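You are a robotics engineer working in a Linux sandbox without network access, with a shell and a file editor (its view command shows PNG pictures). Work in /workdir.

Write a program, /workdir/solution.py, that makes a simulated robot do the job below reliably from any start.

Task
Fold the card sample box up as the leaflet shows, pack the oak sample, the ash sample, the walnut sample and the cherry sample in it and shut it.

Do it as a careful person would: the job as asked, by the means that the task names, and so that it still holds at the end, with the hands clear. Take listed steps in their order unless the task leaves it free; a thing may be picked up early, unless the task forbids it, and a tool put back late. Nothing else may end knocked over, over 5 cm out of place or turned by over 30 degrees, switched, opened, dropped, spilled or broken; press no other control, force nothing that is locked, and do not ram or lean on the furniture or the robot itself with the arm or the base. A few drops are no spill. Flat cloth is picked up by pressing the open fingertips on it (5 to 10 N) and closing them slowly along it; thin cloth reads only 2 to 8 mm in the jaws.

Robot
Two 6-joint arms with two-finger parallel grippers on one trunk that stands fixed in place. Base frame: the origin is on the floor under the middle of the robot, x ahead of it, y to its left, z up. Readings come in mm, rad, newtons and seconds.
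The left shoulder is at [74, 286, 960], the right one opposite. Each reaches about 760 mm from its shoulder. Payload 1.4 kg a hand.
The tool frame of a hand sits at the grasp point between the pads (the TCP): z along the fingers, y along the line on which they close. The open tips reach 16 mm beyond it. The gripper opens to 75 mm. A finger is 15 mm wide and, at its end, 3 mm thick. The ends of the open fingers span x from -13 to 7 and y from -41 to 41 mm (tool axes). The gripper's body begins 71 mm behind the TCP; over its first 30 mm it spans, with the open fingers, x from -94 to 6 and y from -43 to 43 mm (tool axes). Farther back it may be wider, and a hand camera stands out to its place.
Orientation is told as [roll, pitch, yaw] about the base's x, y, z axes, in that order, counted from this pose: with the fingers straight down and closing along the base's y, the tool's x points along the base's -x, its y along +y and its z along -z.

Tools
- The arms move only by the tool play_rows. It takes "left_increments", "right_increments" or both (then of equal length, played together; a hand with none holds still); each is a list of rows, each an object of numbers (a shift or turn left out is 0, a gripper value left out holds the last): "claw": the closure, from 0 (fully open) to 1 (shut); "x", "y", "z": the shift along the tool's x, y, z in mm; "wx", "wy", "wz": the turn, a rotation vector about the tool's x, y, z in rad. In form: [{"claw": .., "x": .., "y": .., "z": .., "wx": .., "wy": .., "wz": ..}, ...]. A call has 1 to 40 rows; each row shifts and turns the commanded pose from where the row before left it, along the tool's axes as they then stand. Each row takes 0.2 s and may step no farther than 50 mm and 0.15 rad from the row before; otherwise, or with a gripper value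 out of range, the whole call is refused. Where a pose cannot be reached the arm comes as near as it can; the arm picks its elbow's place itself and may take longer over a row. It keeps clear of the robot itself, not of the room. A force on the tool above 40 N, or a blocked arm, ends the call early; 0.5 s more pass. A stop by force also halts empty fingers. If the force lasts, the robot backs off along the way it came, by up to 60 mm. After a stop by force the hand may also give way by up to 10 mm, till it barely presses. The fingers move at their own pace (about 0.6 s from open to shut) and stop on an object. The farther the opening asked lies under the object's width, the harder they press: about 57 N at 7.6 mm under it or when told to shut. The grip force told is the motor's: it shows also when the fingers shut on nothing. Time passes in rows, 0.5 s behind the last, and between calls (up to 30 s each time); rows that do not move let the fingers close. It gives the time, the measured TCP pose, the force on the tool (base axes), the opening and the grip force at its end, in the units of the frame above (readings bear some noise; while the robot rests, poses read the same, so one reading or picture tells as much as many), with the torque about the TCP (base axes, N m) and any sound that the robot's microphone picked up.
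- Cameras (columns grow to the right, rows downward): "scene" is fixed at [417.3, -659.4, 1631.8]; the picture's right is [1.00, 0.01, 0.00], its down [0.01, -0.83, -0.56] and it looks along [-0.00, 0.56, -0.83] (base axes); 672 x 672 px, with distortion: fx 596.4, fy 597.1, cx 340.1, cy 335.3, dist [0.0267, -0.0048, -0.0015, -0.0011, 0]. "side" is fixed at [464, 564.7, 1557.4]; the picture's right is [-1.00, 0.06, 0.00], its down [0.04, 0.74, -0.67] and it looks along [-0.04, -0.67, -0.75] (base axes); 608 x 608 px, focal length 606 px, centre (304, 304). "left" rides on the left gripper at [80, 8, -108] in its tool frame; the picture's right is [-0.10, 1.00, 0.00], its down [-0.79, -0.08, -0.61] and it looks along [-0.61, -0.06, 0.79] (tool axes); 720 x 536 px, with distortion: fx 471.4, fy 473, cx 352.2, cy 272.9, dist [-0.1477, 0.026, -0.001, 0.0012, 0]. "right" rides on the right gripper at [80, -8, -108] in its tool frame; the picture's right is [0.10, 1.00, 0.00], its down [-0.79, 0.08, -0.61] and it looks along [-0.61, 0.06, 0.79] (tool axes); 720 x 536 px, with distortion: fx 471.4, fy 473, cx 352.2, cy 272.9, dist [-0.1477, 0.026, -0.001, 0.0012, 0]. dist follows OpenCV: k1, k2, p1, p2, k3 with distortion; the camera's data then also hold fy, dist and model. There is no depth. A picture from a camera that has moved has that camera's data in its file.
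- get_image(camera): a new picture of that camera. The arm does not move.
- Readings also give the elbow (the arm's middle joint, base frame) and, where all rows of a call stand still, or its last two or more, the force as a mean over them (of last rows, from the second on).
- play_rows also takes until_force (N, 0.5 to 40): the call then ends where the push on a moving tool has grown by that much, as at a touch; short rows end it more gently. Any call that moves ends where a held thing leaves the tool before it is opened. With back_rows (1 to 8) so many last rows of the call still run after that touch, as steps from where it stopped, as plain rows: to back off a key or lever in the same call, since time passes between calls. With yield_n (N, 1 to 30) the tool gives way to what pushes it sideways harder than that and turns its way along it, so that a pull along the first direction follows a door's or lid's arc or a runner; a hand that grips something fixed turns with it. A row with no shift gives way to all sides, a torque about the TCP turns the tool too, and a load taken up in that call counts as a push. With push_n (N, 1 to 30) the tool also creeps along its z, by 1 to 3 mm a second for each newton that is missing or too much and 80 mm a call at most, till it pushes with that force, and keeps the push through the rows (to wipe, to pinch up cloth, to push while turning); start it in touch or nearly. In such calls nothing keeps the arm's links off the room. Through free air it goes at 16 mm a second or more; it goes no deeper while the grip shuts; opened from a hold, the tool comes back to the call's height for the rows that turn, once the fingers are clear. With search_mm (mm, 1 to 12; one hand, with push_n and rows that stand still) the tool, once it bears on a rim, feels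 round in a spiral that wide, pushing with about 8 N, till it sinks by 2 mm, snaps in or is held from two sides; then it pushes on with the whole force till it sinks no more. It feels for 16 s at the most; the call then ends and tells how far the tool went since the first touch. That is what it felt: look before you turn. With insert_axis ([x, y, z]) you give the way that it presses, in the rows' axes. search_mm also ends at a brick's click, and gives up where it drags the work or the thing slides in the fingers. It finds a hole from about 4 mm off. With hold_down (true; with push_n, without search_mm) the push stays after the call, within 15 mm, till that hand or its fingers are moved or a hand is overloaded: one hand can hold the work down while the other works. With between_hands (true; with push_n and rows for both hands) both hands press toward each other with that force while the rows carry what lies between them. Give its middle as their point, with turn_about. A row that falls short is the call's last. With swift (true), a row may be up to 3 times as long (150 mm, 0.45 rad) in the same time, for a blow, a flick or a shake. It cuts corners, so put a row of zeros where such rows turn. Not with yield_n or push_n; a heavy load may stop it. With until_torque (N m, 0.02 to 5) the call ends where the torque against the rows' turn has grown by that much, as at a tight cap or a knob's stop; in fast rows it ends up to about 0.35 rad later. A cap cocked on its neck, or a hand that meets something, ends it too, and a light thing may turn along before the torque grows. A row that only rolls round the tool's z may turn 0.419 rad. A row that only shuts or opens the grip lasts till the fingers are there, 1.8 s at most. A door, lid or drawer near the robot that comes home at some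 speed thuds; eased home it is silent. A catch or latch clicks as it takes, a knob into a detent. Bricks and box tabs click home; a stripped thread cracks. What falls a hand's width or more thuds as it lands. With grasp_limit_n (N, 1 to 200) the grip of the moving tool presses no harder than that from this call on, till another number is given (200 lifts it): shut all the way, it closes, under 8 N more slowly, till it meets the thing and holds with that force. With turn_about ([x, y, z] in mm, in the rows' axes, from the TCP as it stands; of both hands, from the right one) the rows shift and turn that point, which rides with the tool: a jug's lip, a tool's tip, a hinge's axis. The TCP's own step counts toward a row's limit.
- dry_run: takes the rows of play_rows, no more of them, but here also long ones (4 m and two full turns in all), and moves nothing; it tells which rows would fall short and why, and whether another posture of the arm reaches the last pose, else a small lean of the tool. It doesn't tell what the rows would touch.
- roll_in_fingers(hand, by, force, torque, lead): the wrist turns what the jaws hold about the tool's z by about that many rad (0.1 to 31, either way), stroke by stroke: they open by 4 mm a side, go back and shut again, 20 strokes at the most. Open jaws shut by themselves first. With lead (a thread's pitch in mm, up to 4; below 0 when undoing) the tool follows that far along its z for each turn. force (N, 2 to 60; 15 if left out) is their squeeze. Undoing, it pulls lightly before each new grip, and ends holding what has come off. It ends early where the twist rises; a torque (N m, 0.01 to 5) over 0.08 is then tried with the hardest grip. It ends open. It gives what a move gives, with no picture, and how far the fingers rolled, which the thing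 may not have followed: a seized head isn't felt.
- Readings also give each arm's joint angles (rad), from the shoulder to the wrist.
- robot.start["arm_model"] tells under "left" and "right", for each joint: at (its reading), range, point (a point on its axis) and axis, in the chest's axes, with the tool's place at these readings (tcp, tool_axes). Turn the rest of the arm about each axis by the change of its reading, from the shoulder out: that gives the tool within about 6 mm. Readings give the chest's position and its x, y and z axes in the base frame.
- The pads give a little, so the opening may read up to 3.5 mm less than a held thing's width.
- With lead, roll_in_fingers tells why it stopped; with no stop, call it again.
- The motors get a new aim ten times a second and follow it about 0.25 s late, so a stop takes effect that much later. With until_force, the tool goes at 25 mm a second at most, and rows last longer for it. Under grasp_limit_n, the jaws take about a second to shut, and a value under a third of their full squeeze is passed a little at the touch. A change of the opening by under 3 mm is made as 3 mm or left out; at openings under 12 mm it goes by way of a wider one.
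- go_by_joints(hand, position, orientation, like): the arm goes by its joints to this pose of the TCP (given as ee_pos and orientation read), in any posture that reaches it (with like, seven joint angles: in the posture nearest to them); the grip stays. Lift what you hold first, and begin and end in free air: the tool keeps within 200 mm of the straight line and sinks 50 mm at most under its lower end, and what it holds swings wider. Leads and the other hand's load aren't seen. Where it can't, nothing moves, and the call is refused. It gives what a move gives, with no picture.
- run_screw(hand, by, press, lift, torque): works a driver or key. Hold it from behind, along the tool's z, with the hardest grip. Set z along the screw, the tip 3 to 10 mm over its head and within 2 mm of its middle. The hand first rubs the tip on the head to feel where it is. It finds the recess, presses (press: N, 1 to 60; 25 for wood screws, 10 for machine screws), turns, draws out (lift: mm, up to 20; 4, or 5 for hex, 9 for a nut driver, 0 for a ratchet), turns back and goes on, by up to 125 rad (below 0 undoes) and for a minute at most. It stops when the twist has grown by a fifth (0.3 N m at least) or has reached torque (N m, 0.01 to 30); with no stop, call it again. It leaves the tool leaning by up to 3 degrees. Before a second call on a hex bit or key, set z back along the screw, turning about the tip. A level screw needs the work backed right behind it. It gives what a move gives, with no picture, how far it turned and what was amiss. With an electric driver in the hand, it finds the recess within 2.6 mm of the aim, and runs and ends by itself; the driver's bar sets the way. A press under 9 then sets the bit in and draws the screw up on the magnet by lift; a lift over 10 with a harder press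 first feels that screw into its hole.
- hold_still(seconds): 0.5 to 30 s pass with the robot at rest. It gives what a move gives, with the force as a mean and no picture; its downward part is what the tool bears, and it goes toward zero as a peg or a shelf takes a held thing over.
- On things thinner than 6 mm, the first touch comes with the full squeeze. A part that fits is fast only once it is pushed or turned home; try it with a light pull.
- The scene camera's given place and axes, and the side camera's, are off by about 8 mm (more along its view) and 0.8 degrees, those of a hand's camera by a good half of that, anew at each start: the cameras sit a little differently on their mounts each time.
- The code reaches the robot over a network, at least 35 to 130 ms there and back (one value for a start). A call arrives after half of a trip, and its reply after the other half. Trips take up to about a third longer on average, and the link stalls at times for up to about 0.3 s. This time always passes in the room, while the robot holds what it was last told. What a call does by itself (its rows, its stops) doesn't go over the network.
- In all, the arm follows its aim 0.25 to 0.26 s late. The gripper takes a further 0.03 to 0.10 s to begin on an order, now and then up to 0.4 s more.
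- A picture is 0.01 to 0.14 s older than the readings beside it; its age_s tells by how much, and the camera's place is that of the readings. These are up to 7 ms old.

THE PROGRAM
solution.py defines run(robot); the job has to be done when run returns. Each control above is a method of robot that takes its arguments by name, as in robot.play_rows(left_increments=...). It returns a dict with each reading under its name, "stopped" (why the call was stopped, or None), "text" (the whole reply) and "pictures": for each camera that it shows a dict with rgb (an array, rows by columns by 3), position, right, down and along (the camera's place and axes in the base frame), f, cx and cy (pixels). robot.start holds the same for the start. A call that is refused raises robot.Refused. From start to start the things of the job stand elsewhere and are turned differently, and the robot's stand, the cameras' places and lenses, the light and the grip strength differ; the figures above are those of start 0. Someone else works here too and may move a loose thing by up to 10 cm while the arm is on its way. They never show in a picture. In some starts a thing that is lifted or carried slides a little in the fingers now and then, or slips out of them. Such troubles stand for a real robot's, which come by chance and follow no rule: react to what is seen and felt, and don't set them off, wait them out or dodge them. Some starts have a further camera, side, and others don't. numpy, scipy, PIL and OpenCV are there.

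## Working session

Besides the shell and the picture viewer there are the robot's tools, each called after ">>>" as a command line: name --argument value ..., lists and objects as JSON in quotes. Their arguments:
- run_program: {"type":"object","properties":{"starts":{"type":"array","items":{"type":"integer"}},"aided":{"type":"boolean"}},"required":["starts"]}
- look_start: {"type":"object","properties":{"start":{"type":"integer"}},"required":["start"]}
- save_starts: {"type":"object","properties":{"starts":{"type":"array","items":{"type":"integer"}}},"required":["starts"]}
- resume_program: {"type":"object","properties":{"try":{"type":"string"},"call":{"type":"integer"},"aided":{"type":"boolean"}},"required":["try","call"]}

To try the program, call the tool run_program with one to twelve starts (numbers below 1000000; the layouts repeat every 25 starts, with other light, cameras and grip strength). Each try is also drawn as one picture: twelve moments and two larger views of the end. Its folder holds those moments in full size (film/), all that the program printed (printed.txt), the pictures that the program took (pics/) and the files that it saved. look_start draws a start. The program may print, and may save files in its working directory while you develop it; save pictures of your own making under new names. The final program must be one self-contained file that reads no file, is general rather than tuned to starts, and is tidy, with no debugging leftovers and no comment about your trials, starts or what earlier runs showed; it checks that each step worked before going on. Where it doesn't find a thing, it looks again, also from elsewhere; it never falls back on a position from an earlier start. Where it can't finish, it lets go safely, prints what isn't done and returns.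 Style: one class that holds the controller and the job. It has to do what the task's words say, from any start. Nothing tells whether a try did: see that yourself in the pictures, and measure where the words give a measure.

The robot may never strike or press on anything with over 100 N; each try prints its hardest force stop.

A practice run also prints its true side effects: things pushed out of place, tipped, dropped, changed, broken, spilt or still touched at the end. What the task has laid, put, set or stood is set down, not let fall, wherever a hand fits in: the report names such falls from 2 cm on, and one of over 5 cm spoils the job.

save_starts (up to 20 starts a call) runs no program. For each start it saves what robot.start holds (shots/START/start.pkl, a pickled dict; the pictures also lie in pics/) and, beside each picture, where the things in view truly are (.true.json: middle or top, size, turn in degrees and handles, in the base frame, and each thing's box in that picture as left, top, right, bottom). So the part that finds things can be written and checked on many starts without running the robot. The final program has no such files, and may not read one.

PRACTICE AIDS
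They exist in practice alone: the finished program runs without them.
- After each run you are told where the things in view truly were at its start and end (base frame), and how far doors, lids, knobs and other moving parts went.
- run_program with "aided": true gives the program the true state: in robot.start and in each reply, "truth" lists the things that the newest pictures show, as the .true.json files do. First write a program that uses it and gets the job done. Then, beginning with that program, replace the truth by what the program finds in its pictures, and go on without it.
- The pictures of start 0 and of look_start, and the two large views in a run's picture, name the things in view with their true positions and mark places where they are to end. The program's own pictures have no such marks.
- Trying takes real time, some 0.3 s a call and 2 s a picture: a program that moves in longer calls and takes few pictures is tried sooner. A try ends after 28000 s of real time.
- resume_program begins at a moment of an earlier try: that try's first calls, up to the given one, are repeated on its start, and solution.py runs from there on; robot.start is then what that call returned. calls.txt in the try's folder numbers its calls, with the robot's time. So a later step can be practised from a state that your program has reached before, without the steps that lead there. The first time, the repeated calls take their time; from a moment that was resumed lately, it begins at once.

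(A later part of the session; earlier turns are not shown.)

View /workdir/runs/073_start216/film.png

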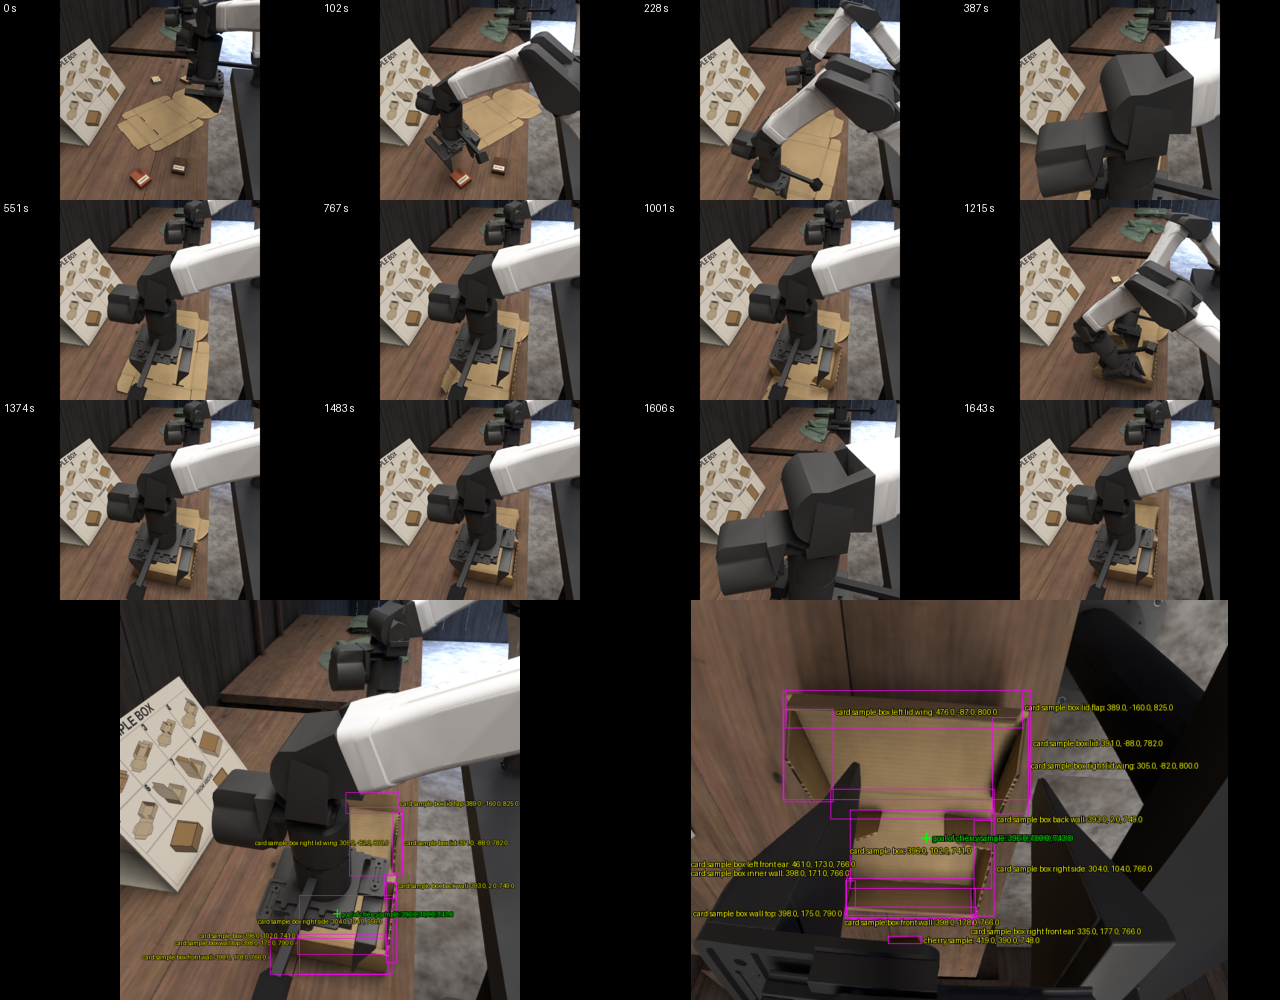

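View /workdir/v/a.png

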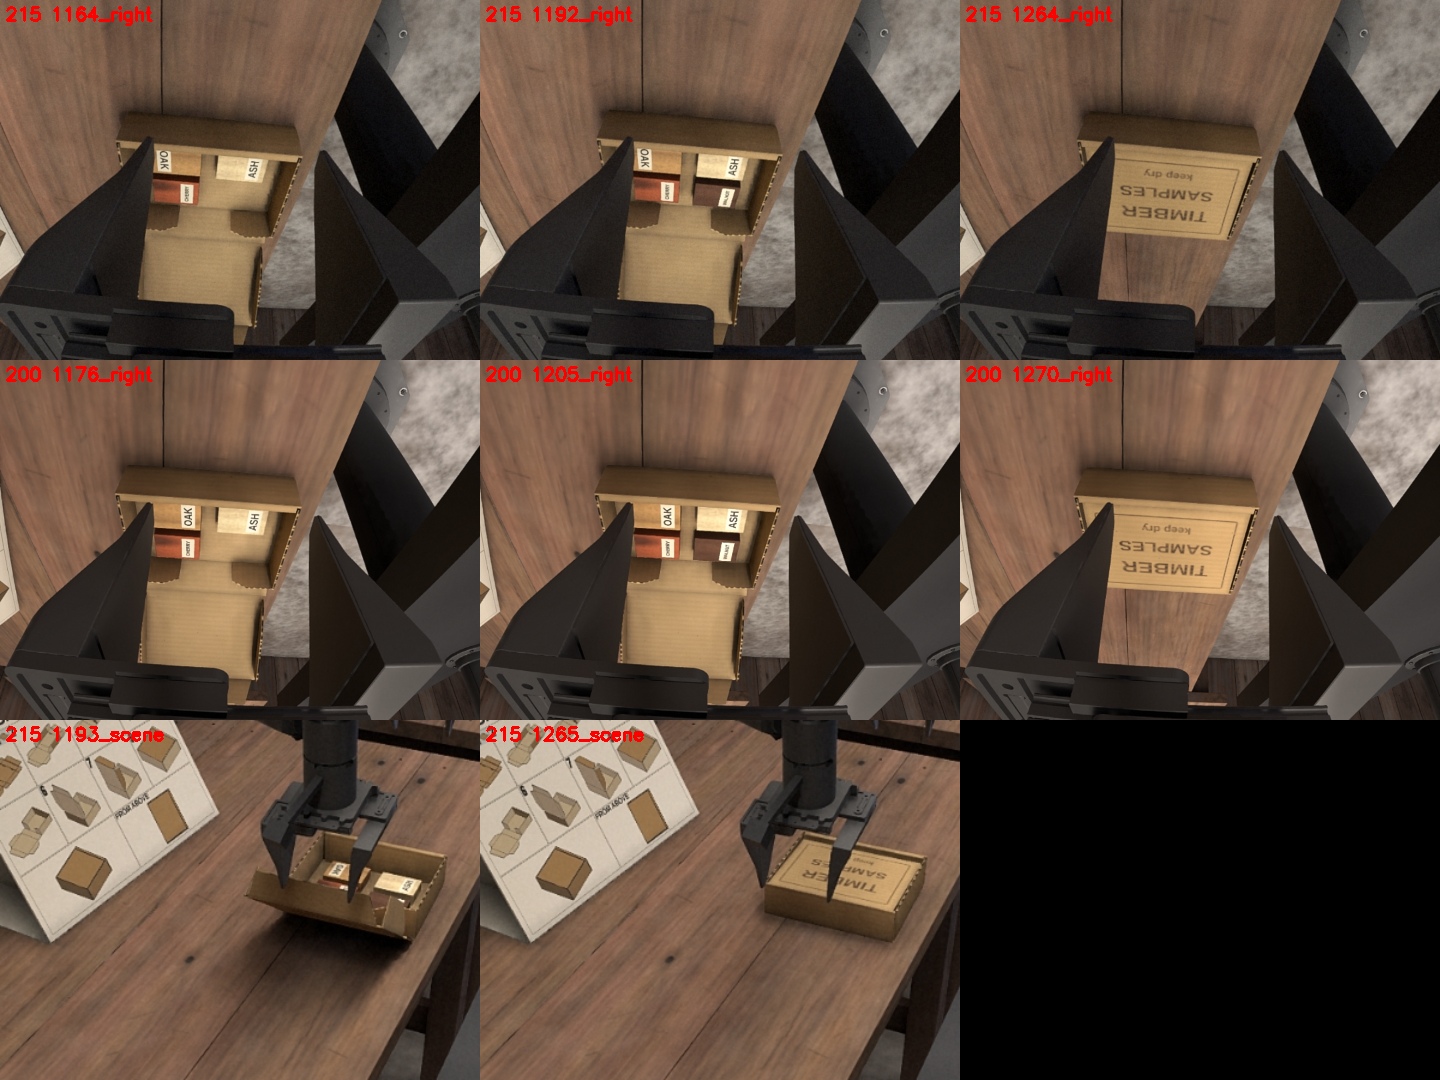

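```bash
cd /workdir && cat src/8_fold.py
```

```text
    # ------------------------------------------------------------------ sliding the box

    def toward_home(self, part):
        change = self.home - self.place
        return self.place + part * np.r_[change[:2], wrap(change[2])]

    def fingertip(self, hand, point, force=ZERO, free=()):
        """The shut fingers on a point of the base frame, leaning outward as far as the reach demands."""
        outward = (point - self.arms[hand].points[0]) * (1, 1, 0)
        lean = np.clip((size(outward) - 370) / 4.5, 0, 40)
        return Way(tool_pose(point, unit(outward) * sin(lean) - UP * cos(lean), -outward), 0, force, TIP, free)

    def pin_point(self, hand, panel_points):
        """The first of these points that lies flat on the table and within reach, here and at the working place."""
        frames = panel_frames(self.angles)
        for name, u, v in panel_points:
            ends = [carry(self.box_frame(place), (u, v, CARD)) for place in (self.place, self.home)]
            if frames[name][2, 2] > cos(5) and all(
                    end[0] > self.table_edge + 25 and self.reaches(hand, self.fingertip(hand, end)) for end in ends):
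                return np.array([u, v, CARD])
        raise RuntimeError(f'the {hand} hand cannot pin the box')

    def slide(self, attempt):
        """Pin the box near both ends with the fingertips and draw it toward its working place."""
        points = {self.front: self.pin_point(self.front, PINS[0]), self.rear: self.pin_point(self.rear, PINS[1])}
        force = min(11 + 2 * attempt, 17)

        def pin(hand, part, height=0, push=0, pull=0):
            start, point, end = (carry(self.box_frame(self.toward_home(share)), points[hand]) for share in (0, part, 1))
            return self.fingertip(hand, point + height * UP, pull * unit(end - start) - push * UP, [UP] if push else [])

        for hand in points:
            self.travel(hand, pin(hand, 0, 70))
        self.move({hand: pin(hand, 0, 8) for hand in points})
        self.move({hand: pin(hand, 0, 0, 4) for hand in points}, pace=GENTLY)
        self.move({hand: pin(hand, 0, 0, force) for hand in points})
        for hand, point in points.items():
            point[:2] = carry(invert(self.box_frame()) @ self.true_pose(hand), TIP)[:2]
        self.servo({hand: [pin(hand, part, 0, force, 0.4 * force) for part in np.linspace(0, 1, 4)] for hand in points},
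                   step=10, settle=5)
        self.move({hand: [pin(hand, 1, 0, force), pin(hand, 1), pin(hand, 1, 70)] for hand in points}, step=15)
        self.place = self.toward_home(1)

    def bring_home(self, tolerance=(12, 30, 6), flap=None):
        """Slide the box to its working place if it is off by more than this (x, y, heading), or the flap lies badly."""
        def there():
            return (abs(self.toward_home(1) - self.place) < tolerance).all() and (not flap or self.lies_well(flap))

        self.step('sliding the box to its working place', there, self.slide, self.look, tries=9)

    def lies_well(self, flap):
        """Whether a flap's crease lies on the table, and its rim well on or well off it."""
        hinge, outward, length, _ = FLAPS[flap]
        crease, rim = carry(self.box_frame(), np.r_[hinge, 0] + np.outer((0, length), outward))[:, 0] - self.table_edge
        return crease > 12 and not -7 < rim < 13

    # ------------------------------------------------------------------ folding

    def hold(self, hand, stance, force):
        """Pin the box to the table with the shut fingers at (u, v, lean along u, lean along v, camera side)."""
        def pin(height, push=0):
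            return self.stance(*stance[:2], CARD + height, *stance[2:],
                               gap=0, force=-push * UP, free=[UP] if push else [])

        self.travel(hand, pin(80))
        self.move({hand: pin(8)})
        self.move({hand: [pin(0, 3), pin(0, force)]}, pace=GENTLY)
        way = pin(0, force)
        way.pose[:3, 3] += carry(self.true_pose(hand), TIP) - tip_of(way)
        self.holder, self.held = hand, way
        self.arms[hand].way = way

    def let_go(self, hand):
        """Take the working hand away, and then the one that holds the box."""
        self.retire(hand)
        self.move({self.holder: [raised(self.held), raised(self.held, 80)]})
        self.holder = None

    def push(self, hand, ways, **options):
        """Work along the way points while the holding hand leans against the push."""
        counter = [self.held._replace(force=self.held.force - 0.8 * way.force * (1, 1, 0)) for way in ways]
        self.servo({hand: ways, self.holder: counter}, blind=self.holder, **options)

    def pinch(self, hand, name, top=44):
        """Break a crease with one hand: one tip bears on the crease, the other pad lifts the edge."""
        hinge, outward, length, side = FLAPS[name]
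        behind, wide = 2, length + 12

        def jaws(angle, gap=None, push=0, order=None, height=0, share=1):
            span = np.array([behind + length * cos(angle), length * sin(angle) - CARD])
            way = self.way(np.r_[hinge, CARD + height] - behind * outward, outward * span[1] - UP * span[0], side,
                           gap or size(span), -push * UP, -outward)
            return way._replace(gap=order, at=way.at * (1, share, 1))

        self.travel(hand, jaws(0, wide, 0, wide, 60))
        self.move({hand: jaws(0, wide, 0, wide, 14)}, grasp_limit_n=200)
        self.servo({hand: jaws(0, wide, 0, wide, 8)}, settle=2)
        self.move({hand: [jaws(0, wide, 1, height=-2, share=0), jaws(0, wide, 8, share=0)]}, pace=GENTLY)
        self.move({hand: jaws(0, wide, 25, share=0.65)}, pace=8)
        self.move({hand: [jaws(0, None, 25, 0, share=0.65)] * 6}, grasp_limit_n=19)
        for angle in np.linspace(0, top, top // 6 + 1)[1:]:
            self.move({hand: jaws(angle, None, 25)}, turn=0.03)
            if self.read_gap(hand) < length - 9:
                break
        self.move({hand: [jaws(angle, None, 25, wide)] + [jaws(angle, wide, 25, wide)] * 2
                   + [jaws(angle, wide, 0, wide), jaws(angle, wide, 0, wide, 30), jaws(0, wide, 0, wide, 90)]})

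    def fold(self, hand, name, along, top, tilt=0, last_force=8):
        """Take a raised edge on the outer pad of the open jaws and push it over to the angle `top`."""
        hinge, outward, length, side = FLAPS[name]
        hinge, rest = np.r_[hinge, CARD / 2] + along * V, self.angles[name]

        def radial(angle):
            return outward * cos(angle) + UP * sin(angle)

        def overlap(angle):
            return length * np.interp(angle, [40, 75, 130, 165], [0.24, 0.36, 0.34, 0.24])

        def pad(point, angle, force=ZERO, free=()):
            lean, down = np.interp(angle, [20, 90], [tilt / 3, tilt]), radial(-95.5)
            return self.way(np.r_[point[:2], max(point[2], 3)], down * cos(lean) - side * sin(lean),
                            side * cos(lean) + down * sin(lean), 75, force, outward, free)

        def on_edge(angle, clearance=0):
            return hinge + length * radial(angle) - 1.5 * radial(angle + 90) - overlap(angle) * UP + clearance * outward

        def on_face(angle, clearance):
            return hinge + (length - overlap(angle)) * radial(angle) - clearance * radial(angle + 90)

        def pushing(angle):
            strain = np.clip((angle - rest) / rest, 0, 1) if rest > 30 else 1
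            if angle < 83:
                lift, inward = np.interp(angle, [20, 45], [1.5, 0]), np.interp(angle, [45, 70], [6, 3.5])
                force = lift * UP - inward * outward
                return pad(on_edge(angle), angle, strain * force, [outward] if angle < 55 else [])
            force = np.interp(angle, [135, 150], [4, last_force]) * radial(angle + 90)
            return pad(on_face(angle, np.interp(angle, [100, 170], [1.5, 2])), angle, strain * force)

        start = np.clip(rest - 4, 16, 80)
        outside = pad(on_edge(start, 16), start)
        self.travel(hand, raised(outside, 40))
        self.move({hand: raised(outside, 6)}, pace=SLOWLY)
        self.servo({hand: pad(on_edge(start, 8), start)})
        self.push(hand, [pushing(angle) for angle in np.linspace(start, top, int((top - start) / 8) + 1)], step=9)
        back = [pad(on_face(angle, 4), 90) for angle in np.linspace(top - 20, min(105, 0.57 * top + 12), 3)]
        clear = pad(hinge + outward * (22 + max(0, length * cos(top / 2) - 10)) + UP * (length - 6), 90)
        self.move({hand: back + [clear, raised(clear, 25)]})
        self.let_go(hand)

    def touch(self, name, angles, point, lean, force=0, clearance=0):
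        """The shut fingers against the outer face of a panel, their tip at this point of it."""
        panel = panel_frames(angles)[name]
        way = self.stance(*carry(panel, (*point, 0)), *lean, gap=0, force=force * panel[:3, 2])
        panel = self.box_frame() @ panel
        edges = carry(invert(panel) @ way.pose, FINGER_EDGES)
        outline = np.float32(PANELS[name].outline)
        facing = [cv2.pointPolygonTest(outline, (float(u), float(v)), True) > -1 for u, v, _ in edges]
        way.pose[:3, 3] -= (edges[facing, 2].max() + clearance) * panel[:3, 2]
        return way

    def come_down(self, hand, way):
        """Lower the fingers beside a standing wall."""
        self.travel(hand, raised(way, 65))
        self.move({hand: raised(way, 8)}, pace=SLOWLY)
        self.servo({hand: way}, step=13, settle=0)

    def fold_side(self, sign, top):
        self.hold(self.rear, (-42, 20, 0.12, -0.92, 135) if sign > 0 else (20, 55, 0.29, -0.7, 198), 19)
        self.fold(self.front, SIDES[sign] + ' side', 0 if sign > 0 else -6, top, -29 * sign)

    def hold_for_ears(self, end):
        """Hold the base from the other end; give the hand that works at this one."""
        if end == 'back':
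            self.hold(self.front, (-10, -46, 0.16, 0.43, 226), 12)
            return self.rear
        self.hold(self.rear, (4, 42, 0.11, -0.45, 172), 12)
        return self.front

    def fold_ear(self, sign, end, top):
        side, ear = f'{SIDES[sign]} side', f'{SIDES[sign]} {end} ear'
        point, start = (119 * sign, 113 if end == 'back' else -113), min(self.angles[ear], 75)

        def finger(angle, force=0, clearance=0):
            angles = {side: np.interp(angle, [110, 150], [self.angles[side], min(self.angles[side], 79)]), ear: angle}
            return self.touch(ear, angles, point, EAR_LEANS[ear], force, clearance)

        hand = self.hold_for_ears(end)
        self.come_down(hand, finger(start - 8, 0, 15))
        self.servo({hand: finger(start - 8, 0, 4)}, step=12, settle=2)
        angles = np.linspace(start + 5, top, int((top - start) / 14) + 1)
        self.push(hand, [finger(angle, min(1, (angle - start) / 30)) for angle in angles], step=12)
        last = finger(65, 0, 4)
        self.move({hand: [finger(angle, 0, 2) for angle in np.linspace(top - 20, 70, 4)] + [last, raised(last, 55)]})
        self.let_go(hand)

    def right_side(self, sign, top):
        """Push a side that the ears have tilted outward upright again."""
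        side, start = SIDES[sign] + ' side', self.angles[SIDES[sign] + ' side']

        def finger(angle, force=0, clearance=0):
            lean = EAR_LEANS[SIDES[sign] + ' front ear']
            return self.touch(side, {side: angle}, (127 * sign, -45), lean, force, clearance)

        hand = self.hold_for_ears('front')
        self.come_down(hand, finger(start - 8, 0, 16))
        self.servo({hand: finger(start - 8)}, step=9, settle=0)
        self.push(hand, [finger(start), finger(top, 2)])
        self.move({hand: [finger(75), raised(finger(75), 55)]})
        self.let_go(hand)

    def rolled(self):
        return sum(self.angles[name] for name in ROLL)

    def roll_angles(self, total, totals, walls):
        """How a total bend is shared by the front wall, its top and the inner wall."""
        wall = np.interp(total, totals, walls)
        top = max(self.angles['wall top'], np.interp(total, [22, 56, 160, 210, 240], [0, 7, 9, 16, 22]))
        return dict(zip(ROLL, (wall, top, total - wall - top)))

    def raise_front(self):
        """Get under the inner wall's edge and carry it up and over; the front wall rises behind it."""
        def finger(total, force=0):
            angles = self.roll_angles(total, [22, 65, 108, 155, 180], [0, 22, 58, 87, 91])
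            lean = np.interp(total, [60, 110, 180, 210], [0.84, 0.58, 0.5, 0.3])
            way = self.touch('inner wall', angles, (0, -165), (0, lean, 180), force)
            return at_least(way, TABLE + 4)._replace(force=way.force)

        hand = self.front
        _, v, z = carry(panel_frames(self.angles)['inner wall'], (0, -177.4, 0))
        outside, under = (self.stance(0, v + shift, max(4, z - 14), 0, 0.84, 180, gap=0) for shift in (-10, 3))
        self.hold(self.rear, (-10, 50, 0.11, -0.6, 172), 14)
        self.travel(hand, raised(outside, 70))
        self.move({hand: raised(outside, 12)}, grasp_limit_n=200)
        self.servo({hand: outside})
        totals = [total for total in range(45, 211, 15) if total > self.rolled()]
        self.push(hand, [under] + [finger(total, np.interp(total, [100, 190], [1.5, 4])) for total in totals],
                  step=12, settle=1, limit=4)
        self.move({hand: [finger(total) for total in (210, 180, 150)] + [raised(finger(150), 50)]})
        self.let_go(hand)

    def push_front(self):
        """Push the front wall up by its own face, where the inner wall has bent instead of lifting it."""
        hand, start = self.front, self.angles['front wall'] - 4

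        def finger(angle, force=0):
            way = self.touch('front wall', {'front wall': angle}, (0, -116), (0, 0.84, 180), force)
            return at_least(way, TABLE + 4)._replace(force=way.force)

        self.hold(self.rear, (-10, 50, 0.11, -0.6, 172), 14)
        self.come_down(hand, self.shifted(finger(start), -35, 0))
        self.push(hand, [finger(start)] + [finger(angle, 2) for angle in np.linspace(start + 8, 91, 8)],
                  step=10, limit=5)
        self.move({hand: [finger(angle) for angle in (75, 60, 45)]
                   + [self.shifted(finger(45), -25, height) for height in (0, 80)]})
        self.let_go(hand)

    def lock_front(self):
        """Roll the inner wall in with the jaws astride, lay the palm on the fold, and work them until the tabs drop."""
        hand, u, start, wall = self.front, -68, min(self.rolled(), 160), min(self.angles['front wall'], 80)

        def hooking(total, force=0):
            panels = panel_frames(self.roll_angles(total, [start - 14, start, 180, 210], [wall - 13, wall, 86, 89]))
            lean, inner = np.interp(total, [180, 210, 240], [30, 17, 3]), panels['inner wall']
            span = carry(inner, (u, -163, 0)) - carry(panels['front wall'], (u, -100, -1))
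            normal = panels['front wall'][:3, 2]
            gap = np.clip(span @ normal / ((V * cos(lean) + UP * sin(lean)) @ normal), 12, 69)
            return self.way(carry(inner, (u, -162, 0)), V * sin(lean) - UP * cos(lean), -U,
                            gap + np.interp(total, [150, 180], [6, 0]), force * inner[:3, 2], V)

        def palm(tilt, v, z, gap, push=0):
            way = self.way((u, v, z), -UP * cos(tilt) - U * sin(tilt), gap=gap)
            return Way(way.pose, gap, -push * UP, PALM, [UP]) if push else way

        def work(gap, push):
            self.move({hand: [palm(29, -73.2 + (gap - 9) / 3.5, 24 if push else 30, gap, push)] * 4})

        if self.angles['front wall'] < 68:
            self.clicks = 0
        self.hold(self.rear, (-10, 50, 0.11, -0.6, 172), 14)
        self.travel(hand, raised(hooking(start - 14), 40))
        self.move({hand: hooking(start - 14)}, grasp_limit_n=200)
        totals = np.linspace(start - 4, 230, 11)
        self.push(hand, [hooking(total, np.interp(total, [130, 180], [1, 4])) for total in totals],
                  step=12, settle=0, limit=6)
        self.push(hand, [palm(12, -67, 30, 26), palm(22, -67, 28, 26), palm(29, -67, 26, 26)], limit=6)
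        work(16, 0)
        for cycle in range(10):
            work(5, 24 if self.read_gap(hand) < 15.5 and cycle % 4 else 0)
            if self.clicks > 1:
                break
            work(13 + 2 * (cycle % 2), 24)
        work(3, 24)
        work(17, 28)
        self.move({hand: [palm(29, -73, 24, 40, 24)] * 3 + [palm(29, -73, 26, 40), palm(20, -73, 80, 40)]})
        self.let_go(hand)

    def fold_wing(self, sign, top):
        self.hold(self.front, (-33, 147, 0.17, 0.4, 137) if sign > 0 else (45, 172, 0.35, 0.71, 189), 21)
        self.fold(self.rear, SIDES[sign] + ' wing', 24, top, 29, 4.5)

    def fold_flap(self, top):
        self.hold(self.front, (0, 20, 0.1, 0.3, 180), 17)
        self.fold(self.rear, 'flap', 0, top)

    def break_back(self, attempt):
        """Take the flap in the jaws and swing the lid up, pulled straight, so that the back wall's crease gives."""
        hand, start, top = self.rear, self.angles['back wall'], min(60 + 4 * attempt, 72)

        def jaws(angle, gap=None, force=0, out=13):
            lid, flap = (np.interp(angle, [start, 60], ends)
                         for ends in ((self.angles['lid'], 0), (self.angles['flap'] + 3, 35)))
            panel = panel_frames({'back wall': angle, 'lid': lid, 'flap': flap})['flap']
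            radial = V * cos(angle) + UP * sin(angle)
            return self.way(carry(panel, (0, 267.6 + out, CARD / 2)), -panel[:3, 1], gap=gap,
                            force=force * (6 * radial + np.cross(U, radial)), free=[radial] if force else [])

        self.hold(self.front, (0, 14, 0.1, 0.53, 180), 16)
        self.travel(hand, jaws(start, 26, 0, 85))
        self.move({hand: jaws(start, 26, 0, 50)})
        self.servo({hand: jaws(start, 26)}, step=13)
        self.move({hand: [jaws(start, 0)] * 4}, grasp_limit_n=14)
        angles = np.linspace(start + 6, top, 8)
        self.push(hand, [jaws(angle, None, min(1, 0.3 + (angle - start) / 25)) for angle in angles],
                  step=16, settle=0, limit=4)
        self.move({hand: [jaws(angle) for angle in (50, 40, 30, 20)] + [jaws(20, 30)] * 3 + [jaws(20, 30, 0, 70)]})
        self.let_go(hand)

    def raise_back(self, attempt):
        """Push the lid up from under the flap's fold until the back wall stands, and ease it back."""
        hand, start, top = self.rear, max(6, self.angles['back wall'] - 4), min(91 + 3 * attempt, 100)

        def finger(angle, force=0):
            lean = np.interp(angle, [20, 60], [45, 35])
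            fold = carry(panel_frames({'back wall': angle, 'lid': self.angles['lid']})['lid'], (0, 268.5, 0))
            return self.finger_back(fold, -lean, 15, force * (UP * sin(lean) - V * cos(lean)), -1)

        self.hold(self.front, (0, 14, 0.1, 0.53, 180), 14)
        self.travel(hand, self.shifted(finger(start), 35, 110))
        self.move({hand: self.shifted(finger(start), 25, 12)}, grasp_limit_n=200)
        self.servo({hand: self.shifted(finger(start), 8, 0)}, step=13)
        self.push(hand, [finger(angle, 0.8) for angle in np.linspace(start, top, 11)], step=18, settle=0, limit=4)
        last = finger(30)
        self.move({hand: [finger(angle) for angle in range(80, 29, -10)]
                   + [self.shifted(last, 25, 0), self.shifted(last, 35, 90)]})
        self.let_go(hand)

    # ------------------------------------------------------------------ shutting

    def finger_back(self, point, lean, depth, force=ZERO, facing=1):
        """The shut fingers leaning along v, their back (toward the lid or away) on this point, `depth` from the tip."""
        way = self.way(point, V * sin(lean) - UP * cos(lean), gap=0, force=force)
        at = TIP + (0, facing * np.sign(way.pose[:3, 1] @ heading(self.place[2])) * thickness(depth), -depth)
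        return way._replace(pose=way.pose @ frame(origin=TIP - at), at=at)

    def on_lid(self, total, force=0, forward=0):
        """The open jaws behind the lid: one finger's back pushes it, the other keeps the back wall from leaning out."""
        wall = min(90, total - self.angles['lid'])
        lean = np.interp(total - wall, [0, 68, 90], [35, 32, 26])
        reach = np.interp(total, [30, 60, 90, 120, 135, 158, 180], [128, 118, 105, 86, 70, 58, 60])
        if self.angles['lid'] > 20:
            reach = np.interp(wall, [80, 90], [22, reach])
        lid = self.posed(self.place, {'back wall': wall, 'lid': total - wall})['lid']
        pose, toward_lid = self.way(ZERO, -V * sin(lean) - UP * cos(lean)).pose, heading(self.place[2])
        depths, gap = np.arange(64.0), np.interp(total, [154, 158, 170, 180], [75, 69, 69, 75])
        back = TIP - np.outer(depths, UP) - np.outer(gap / 2 + thickness(depths), V) * np.sign(pose[:3, 1] @ toward_lid)
        pose[:3, 3] += carry(lid, (0, 124.5 + reach, 0)) - carry(pose, back[0])
        local = carry(invert(lid) @ pose, back)
        contact = np.argmax(np.where(local[:, 1] < 268.5, local[:, 2], -99))
        pose[:3, 3] -= local[contact, 2] * lid[:3, 2]
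        return Way(pose, gap, force * lid[:3, 2] - forward * toward_lid, back[contact])

    def shut(self, _):
        """Lower the lid against a stop, bend the flap in by its edge, guide it past the front wall and press."""
        front, rear, start = self.front, self.rear, self.angles['back wall'] + self.angles['lid'] - 5

        def stop(v, z):
            return self.way((0, v, z), (0, 1, -1), gap=0)

        def on_flap(angle, force=0, clearance=0):
            edge = carry(panel_frames({'back wall': 90, 'lid': 68, 'flap': angle})['flap'], (0, 308.3, 0))
            return self.finger_back(edge - clearance * V, np.interp(angle, [70, 110], [6, 24]), 11,
                                    force * (V - UP * np.interp(angle, [50, 90], [0.35, 0])))

        def lid_lag():
            way = self.arms[rear].way
            return (carry(self.true_pose(rear), way.at) - carry(way.pose, way.at))[2]

        self.travel(front, stop(-101, 90))
        self.move({front: stop(-86, 30)}, grasp_limit_n=200)
        self.servo({front: stop(-80, 30)})
        self.travel(rear, self.shifted(self.on_lid(start), 90, 80))
        self.move({rear: [self.shifted(self.on_lid(start), distance, 0) for distance in (70, 15)]}, grasp_limit_n=200)
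        self.servo({rear: [self.on_lid(total, 1) for total in (*np.linspace(start, 154, 10), 158)]},
                   step=16, settle=1, limit=4)
        if lid_lag() > 18:
            raise RuntimeError('the lid does not come down')
        self.move({front: [stop(-125, 35), on_flap(50, 0, 30), on_flap(50, 0, 12)]})
        self.servo({front: on_flap(50, 0, 7)})
        bends = [(50, 1), (60, 2), (72, 2.5), (85, 3), (100, 3), (112, 3)]
        self.servo({front: [on_flap(*bend) for bend in bends],
                    rear: [self.on_lid(158, 1.5, force) for _, force in bends]}, step=5, settle=0, limit=4)
        for v, z in ((-57, 51), (-51, 50), (-47, 54), (-47, 47)):
            self.servo({front: self.finger_back((0, v, z), 28, 0, 3 * V),
                        rear: [self.on_lid(total, force, 3) for total, force in ((162, 5), (166, 7), (170, 8))]},
                       step=3, settle=0, limit=4)
            if lid_lag() < 4:
                break
        self.move({front: [self.finger_back((0, v, z), 30, 0) for v, z in ((-70, 60), (-100, 75), (-160, 120))],
                   rear: self.on_lid(170, 5)})
        self.servo({rear: [self.on_lid(175, 7), self.on_lid(180, 10)]}, settle=0, limit=4)
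        self.move({rear: [self.on_lid(180, 18)] * 2})
        self.move({rear: [self.shifted(self.on_lid(180), *shift) for shift in ((0, 0), (8, 10), (30, 90))]})
```

```bash
cd /workdir && cat src/9_job.py src/3b_track.py src/4_calib.py
```

```text
    # ------------------------------------------------------------------ the job

    def step(self, doing, done, act, check, tries=4):
        """Act and check, until the pictures show that it is done."""
        for attempt in range(tries):
            if done():
                return
            try:
                self.doing = doing
                act(attempt)
            except self.troubles as trouble:
                print(f'Stopped while {self.doing}: {trouble}')
                self.back_off()
            self.doing = doing
            check()
        if not done():
            raise RuntimeError(f'{tries} tries did not do it')

    def bend(self, doing, hinges, goal, act, tries=4, flap=None):
        """A step of folding, with the box at its working place: these hinges must stay bent this far in all."""
        def fold(attempt):
            self.bring_home(flap=flap)
            act(attempt)

        self.step(doing, lambda: sum(self.angles[name] for name in hinges) >= goal, fold,
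                  lambda: self.look(hinges), tries)

    def crease(self, name, goal=8):
        hand = self.front if FLAPS[name].hinge[1] < 0 else self.rear
        self.bend(f'creasing the {name}', [name], goal, lambda _: self.pinch(hand, name), 6, name)

    def fold_tray(self):
        self.crease('far side')
        for sign, side in SIDES.items():
            self.bend(f'folding the {side} side up', [side + ' side'], 78,
                      lambda attempt: self.fold_side(sign, 159 + 3 * attempt))
        for end, goal in (('back', 78), ('front', 80)):
            for sign, side in SIDES.items():
                self.bend(f'folding the {side} {end} ear in', [f'{side} {end} ear'], goal,
                          lambda attempt: self.fold_ear(sign, end, 161 + 4 * attempt))
        self.crease('inner wall', 20)
        self.right_sides()
        self.step('raising the front wall', lambda: self.angles['front wall'] > 40 and self.rolled() > 92,
                  self.stand_front_wall, lambda: self.look(ROLL), tries=6)
        self.step('rolling the inner wall in', lambda: self.locked, self.close_front, self.check_front, tries=5)

    def stand_front_wall(self, _):
        self.bring_home()
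        wall = self.angles['front wall']
        (self.push_front if 14 < wall < 44 and self.rolled() - wall > 45 else self.raise_front)()

    def close_front(self, _):
        self.bring_home()
        self.right_sides()
        self.lock_front()

    def check_front(self):
        """The front is locked if both tabs have clicked and the wall stays up with the inner wall rolled in."""
        self.look(ROLL)
        if self.clicks > 1 and self.angles['front wall'] >= 68 and self.rolled() > 190:
            self.locked = LOCKED
            self.angles.update(LOCKED)

    def stand_back_wall(self, attempt):
        if self.angles['back wall'] < 5:
            self.bring_home()
        creased = self.angles['back wall'] > max(10, self.angles['lid'])
        (self.raise_back if creased else self.break_back)(attempt)

    def right_sides(self):
        for sign, side in SIDES.items():
            self.bend(f'setting the {side} side upright', [side + ' side'], 79,
                      lambda attempt: self.right_side(sign, 96 + 3 * attempt))

    def fold_lid(self):
        for name in ('far wing', 'flap'):
            self.crease(name, 9)
        for sign, side in SIDES.items():
            self.bend(f'folding the {side} wing', [side + ' wing'], 89,
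                      lambda attempt: self.fold_wing(sign, 167 + 2 * attempt))
        self.bend('folding the flap', ['flap'], 48, lambda attempt: self.fold_flap(110 + 8 * attempt))
        self.step('raising the back wall', lambda: self.angles['back wall'] > 24, self.stand_back_wall,
                  lambda: self.look(BACK), tries=7)

    def clear_table(self):
        self.find_samples(WOODS)
        for wood in WOODS:
            self.make_room(wood)

    def work(self):
        self.survey()
        self.clear_table()
        self.bring_home((10, 15, 4))
        self.sight_blank(9, 0)
        self.clear_table()
        self.crease('near side')
        self.crease('near wing', 9)
        self.home = self.bench
        self.fold_tray()
        self.fold_lid()
        hands = {wood: self.hand_for(wood) for wood in WOODS}
        for hand in (self.front, self.rear):
            for wood, u in zip((wood for wood in WOODS if hands[wood] == hand), (38, -38)):
                self.pack(hand, wood, u)
        self.step('shutting the box', lambda: self.angles['back wall'] + self.angles['lid'] > 176, self.shut,
                  lambda: self.look(BACK))

    def finish(self):
        """Do the job; where it cannot be done, let go and say so."""
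        try:
            self.work()
        except self.troubles as trouble:
            print(f'Not finished: gave up while {self.doing} ({trouble}); this and the later steps are not done.')
            try:
                self.back_off()
            except self.troubles as further:
                print(f'The hands could not be lifted clear: {further}')
        else:
            print('The box is folded, packed and shut.')


def run(robot):
    BoxPacker(robot).finish()

    def probe(self, view):
        """Rays through a view's pixels around the box, and how much each of them shows card, and lit card."""
        lens, middle = view.lens, carry(self.box_frame(), (0, 70, 40)) - view.pose[:3, 3]
        step = max(2, round(4 * lens['f'] / size(middle)))
        rows, columns = (cells.ravel() for cells in np.mgrid[:view.card.shape[0]:step, :view.card.shape[1]:step])
        matrix = np.array([[lens['f'], 0, lens['cx']], [0, lens.get('fy', lens['f']), lens['cy']], [0, 0, 1]])
        flat = cv2.undistortPoints(np.float32(np.c_[columns, rows]), matrix, np.array(lens.get('dist', np.zeros(5))))
        rays = unit(np.c_[flat[:, 0], np.ones(len(flat))]) @ view.pose[:3, :3].T
        light, card = view.colour[rows, columns, 2], view.card[rows, columns]
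        card = card - 0.5 * (1 - view.brown[rows, columns]) * (light > -0.5)
        near = (size(np.cross(rays, middle)) < 260) & (abs(card) > 0.2)
        if view.camera not in self.card_light:
            self.card_light[view.camera] = np.median(light[card > 0.5])
        lit = np.clip((light - self.card_light[view.camera] + 0.27) / 0.15, -1, 1) * (card > 0.5)
        return SimpleNamespace(view=view, eye=view.pose[:3, 3], rays=rays[near], card=card[near], lit=lit[near])

    def scan(self, probes, ranges, inertia=0):
        """Try these angles of these hinges; keep those that put card, light, shade and edges where they are seen."""
        names, panels = riding_on(ranges), self.posed(self.place, self.angles)
        others = {name: pose for name, pose in panels.items() if name not in names}
        grounds = [self.first_hits(others, probe.eye, probe.rays) for probe in probes]

        def likeness(guess):
            panels = self.posed(self.place, {**self.angles, **guess})
            score = -inertia * sum(abs(angle - self.angles[name]) for name, angle in guess.items())
            for probe, ground in zip(probes, grounds):
                hits = self.first_hits({name: panels[name] for name in names}, probe.eye, probe.rays)
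                depth, facing = np.where(hits[0] < ground[0], hits, ground)
                score += (probe.card + 0.3 * probe.lit * np.clip((facing - 0.55) / 0.3, -1, 1))[depth < np.inf].sum()
                rim = self.contours(probe.view, panels, names)
                offset, strength = self.find_edges(probe.view, rim, 4)
                shown = probe.view.brown[tuple(np.int32(rim.pixels[:, ::-1] - 3 * rim.normals[:, ::-1]).T)]
                score += 1.5 * (strength * np.exp(-(offset / 4) ** 2) - 0.35 * shown).sum()
            return score

        guesses = [dict(zip(ranges, angles)) for angles in product(*ranges.values())]
        if 'front wall' in ranges and 'inner wall' in ranges:
            guesses = [{**guess, 'wall top': guess['inner wall'] ** 2 / 90} for guess in guesses]
        self.angles.update(max(guesses, key=likeness))

    def track(self, views, hinges):
        """Fit the model to new views, after work on these hinges; tell the share of its outline that they bear out."""
        def camera_spread(view):
            return [1.5] * 3 + [0.003] * 3 if view.camera in HANDS else [0.5] * 3 + [0.001] * 3

        swung = [name for name in riding_on(hinges) if name not in self.locked]
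        loose = [name for name in HINGES if name not in self.locked and (name in swung or abs(self.angles[name]) > 2)]
        self.fit(views, (24, 16, 10, 6, 4, 3), (15, 15, 4), camera_spread, (), set(PANELS) - set(swung))
        probes, chief = [self.probe(view) for view in views], [name for name in hinges if name != 'wall top']
        sides = [name for name in loose if 'side' in name]
        for name in sides:
            self.scan(probes, {name: self.angles[name] + np.arange(-24, 25, 3)}, 0.5)
        if chief:
            self.scan(probes, {name: range(0, 96, 5) if chief[1:] else range(0, 126, 3) for name in chief})
        for name in swung + sides + chief:
            step = 1 if name in ('back wall', 'lid') else 3
            angles = np.minimum(self.angles[name] + step * np.arange(-12, 13), 93 if name in ROLL else 130)
            self.scan(probes, {name: angles}, 0.2 if name in hinges else 0.5)
        return self.fit(views, (8, 5, 3, 2), (3, 3, 1), camera_spread, loose)[0]

    # ------------------------------------------------------------------ calibration

    def register(self, view):
        """Correct a view's pose by the flat blank; tell how surely, or None if it shows too little of it."""
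        place = self.place
        seems, _ = self.locate([view], place[:2], (72, 72), place[2] + np.arange(-9, 10, 3))
        view.pose = self.box_frame() @ invert(self.box_frame(seems)) @ view.pose
        share, doubt = self.fit([view], (30, 20, 12, 8, 5, 3, 2, 2), [1e-3] * 3, lambda _: [12] * 3 + [0.04] * 3)
        self.place = place
        return doubt if share > 0.65 else None

    def calibrate(self):
        """Find the arms' errors, and the blank's places, that best explain all sightings of the blank."""
        places = {sighting.round: sighting.place for sighting in self.sightings}
        guess = np.concatenate([self.arms[hand].error for hand in HANDS] + list(places.values()))
        floor = np.diag([0.6] * 3 + [0.002] * 3) ** 2
        whiteners = [np.linalg.cholesky(np.linalg.inv(sighting.doubt + floor)).T for sighting in self.sightings]

        def unpack(values):
            return dict(zip(HANDS, values[:48].reshape(2, 24))), dict(zip(places, values[48:].reshape(-1, 3)))

        def misses(values):
            errors, found = unpack(values)
            parts = [(error - ERROR_MEAN) / ERROR_SPREAD for error in errors.values()]
            parts += [(self.corrected(hand, NEUTRAL, self.gravity(hand, NEUTRAL), errors[hand])
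                       - self.chain(hand, NEUTRAL)[0])[:2, 3] / 6 for hand in HANDS]
            parts += [(found[key] - places[key]) / (30, 30, 2) for key in places]
            for sighting, whitener in zip(self.sightings, whiteners):
                expected = self.camera_pose(sighting.view, errors[sighting.view.camera])
                parts.append(whitener @ difference(self.box_frame(found[sighting.round]) @ sighting.seen, expected))
            return np.concatenate(parts)

        scale = np.r_[ERROR_SPREAD, ERROR_SPREAD, np.tile((15, 15, 2), len(places))]
        errors, found = unpack(least_squares(misses, guess, loss='soft_l1', f_scale=2, x_scale=scale, ftol=1e-3).x)
        for hand in HANDS:
            self.arms[hand].error = errors[hand]
            self.arms[hand].way = Way(self.true_pose(hand), self.arms[hand].way.gap)
        for sighting in self.sightings:
            sighting.place = self.place = found[sighting.round]
            sighting.view.pose = self.box_frame() @ sighting.seen
```

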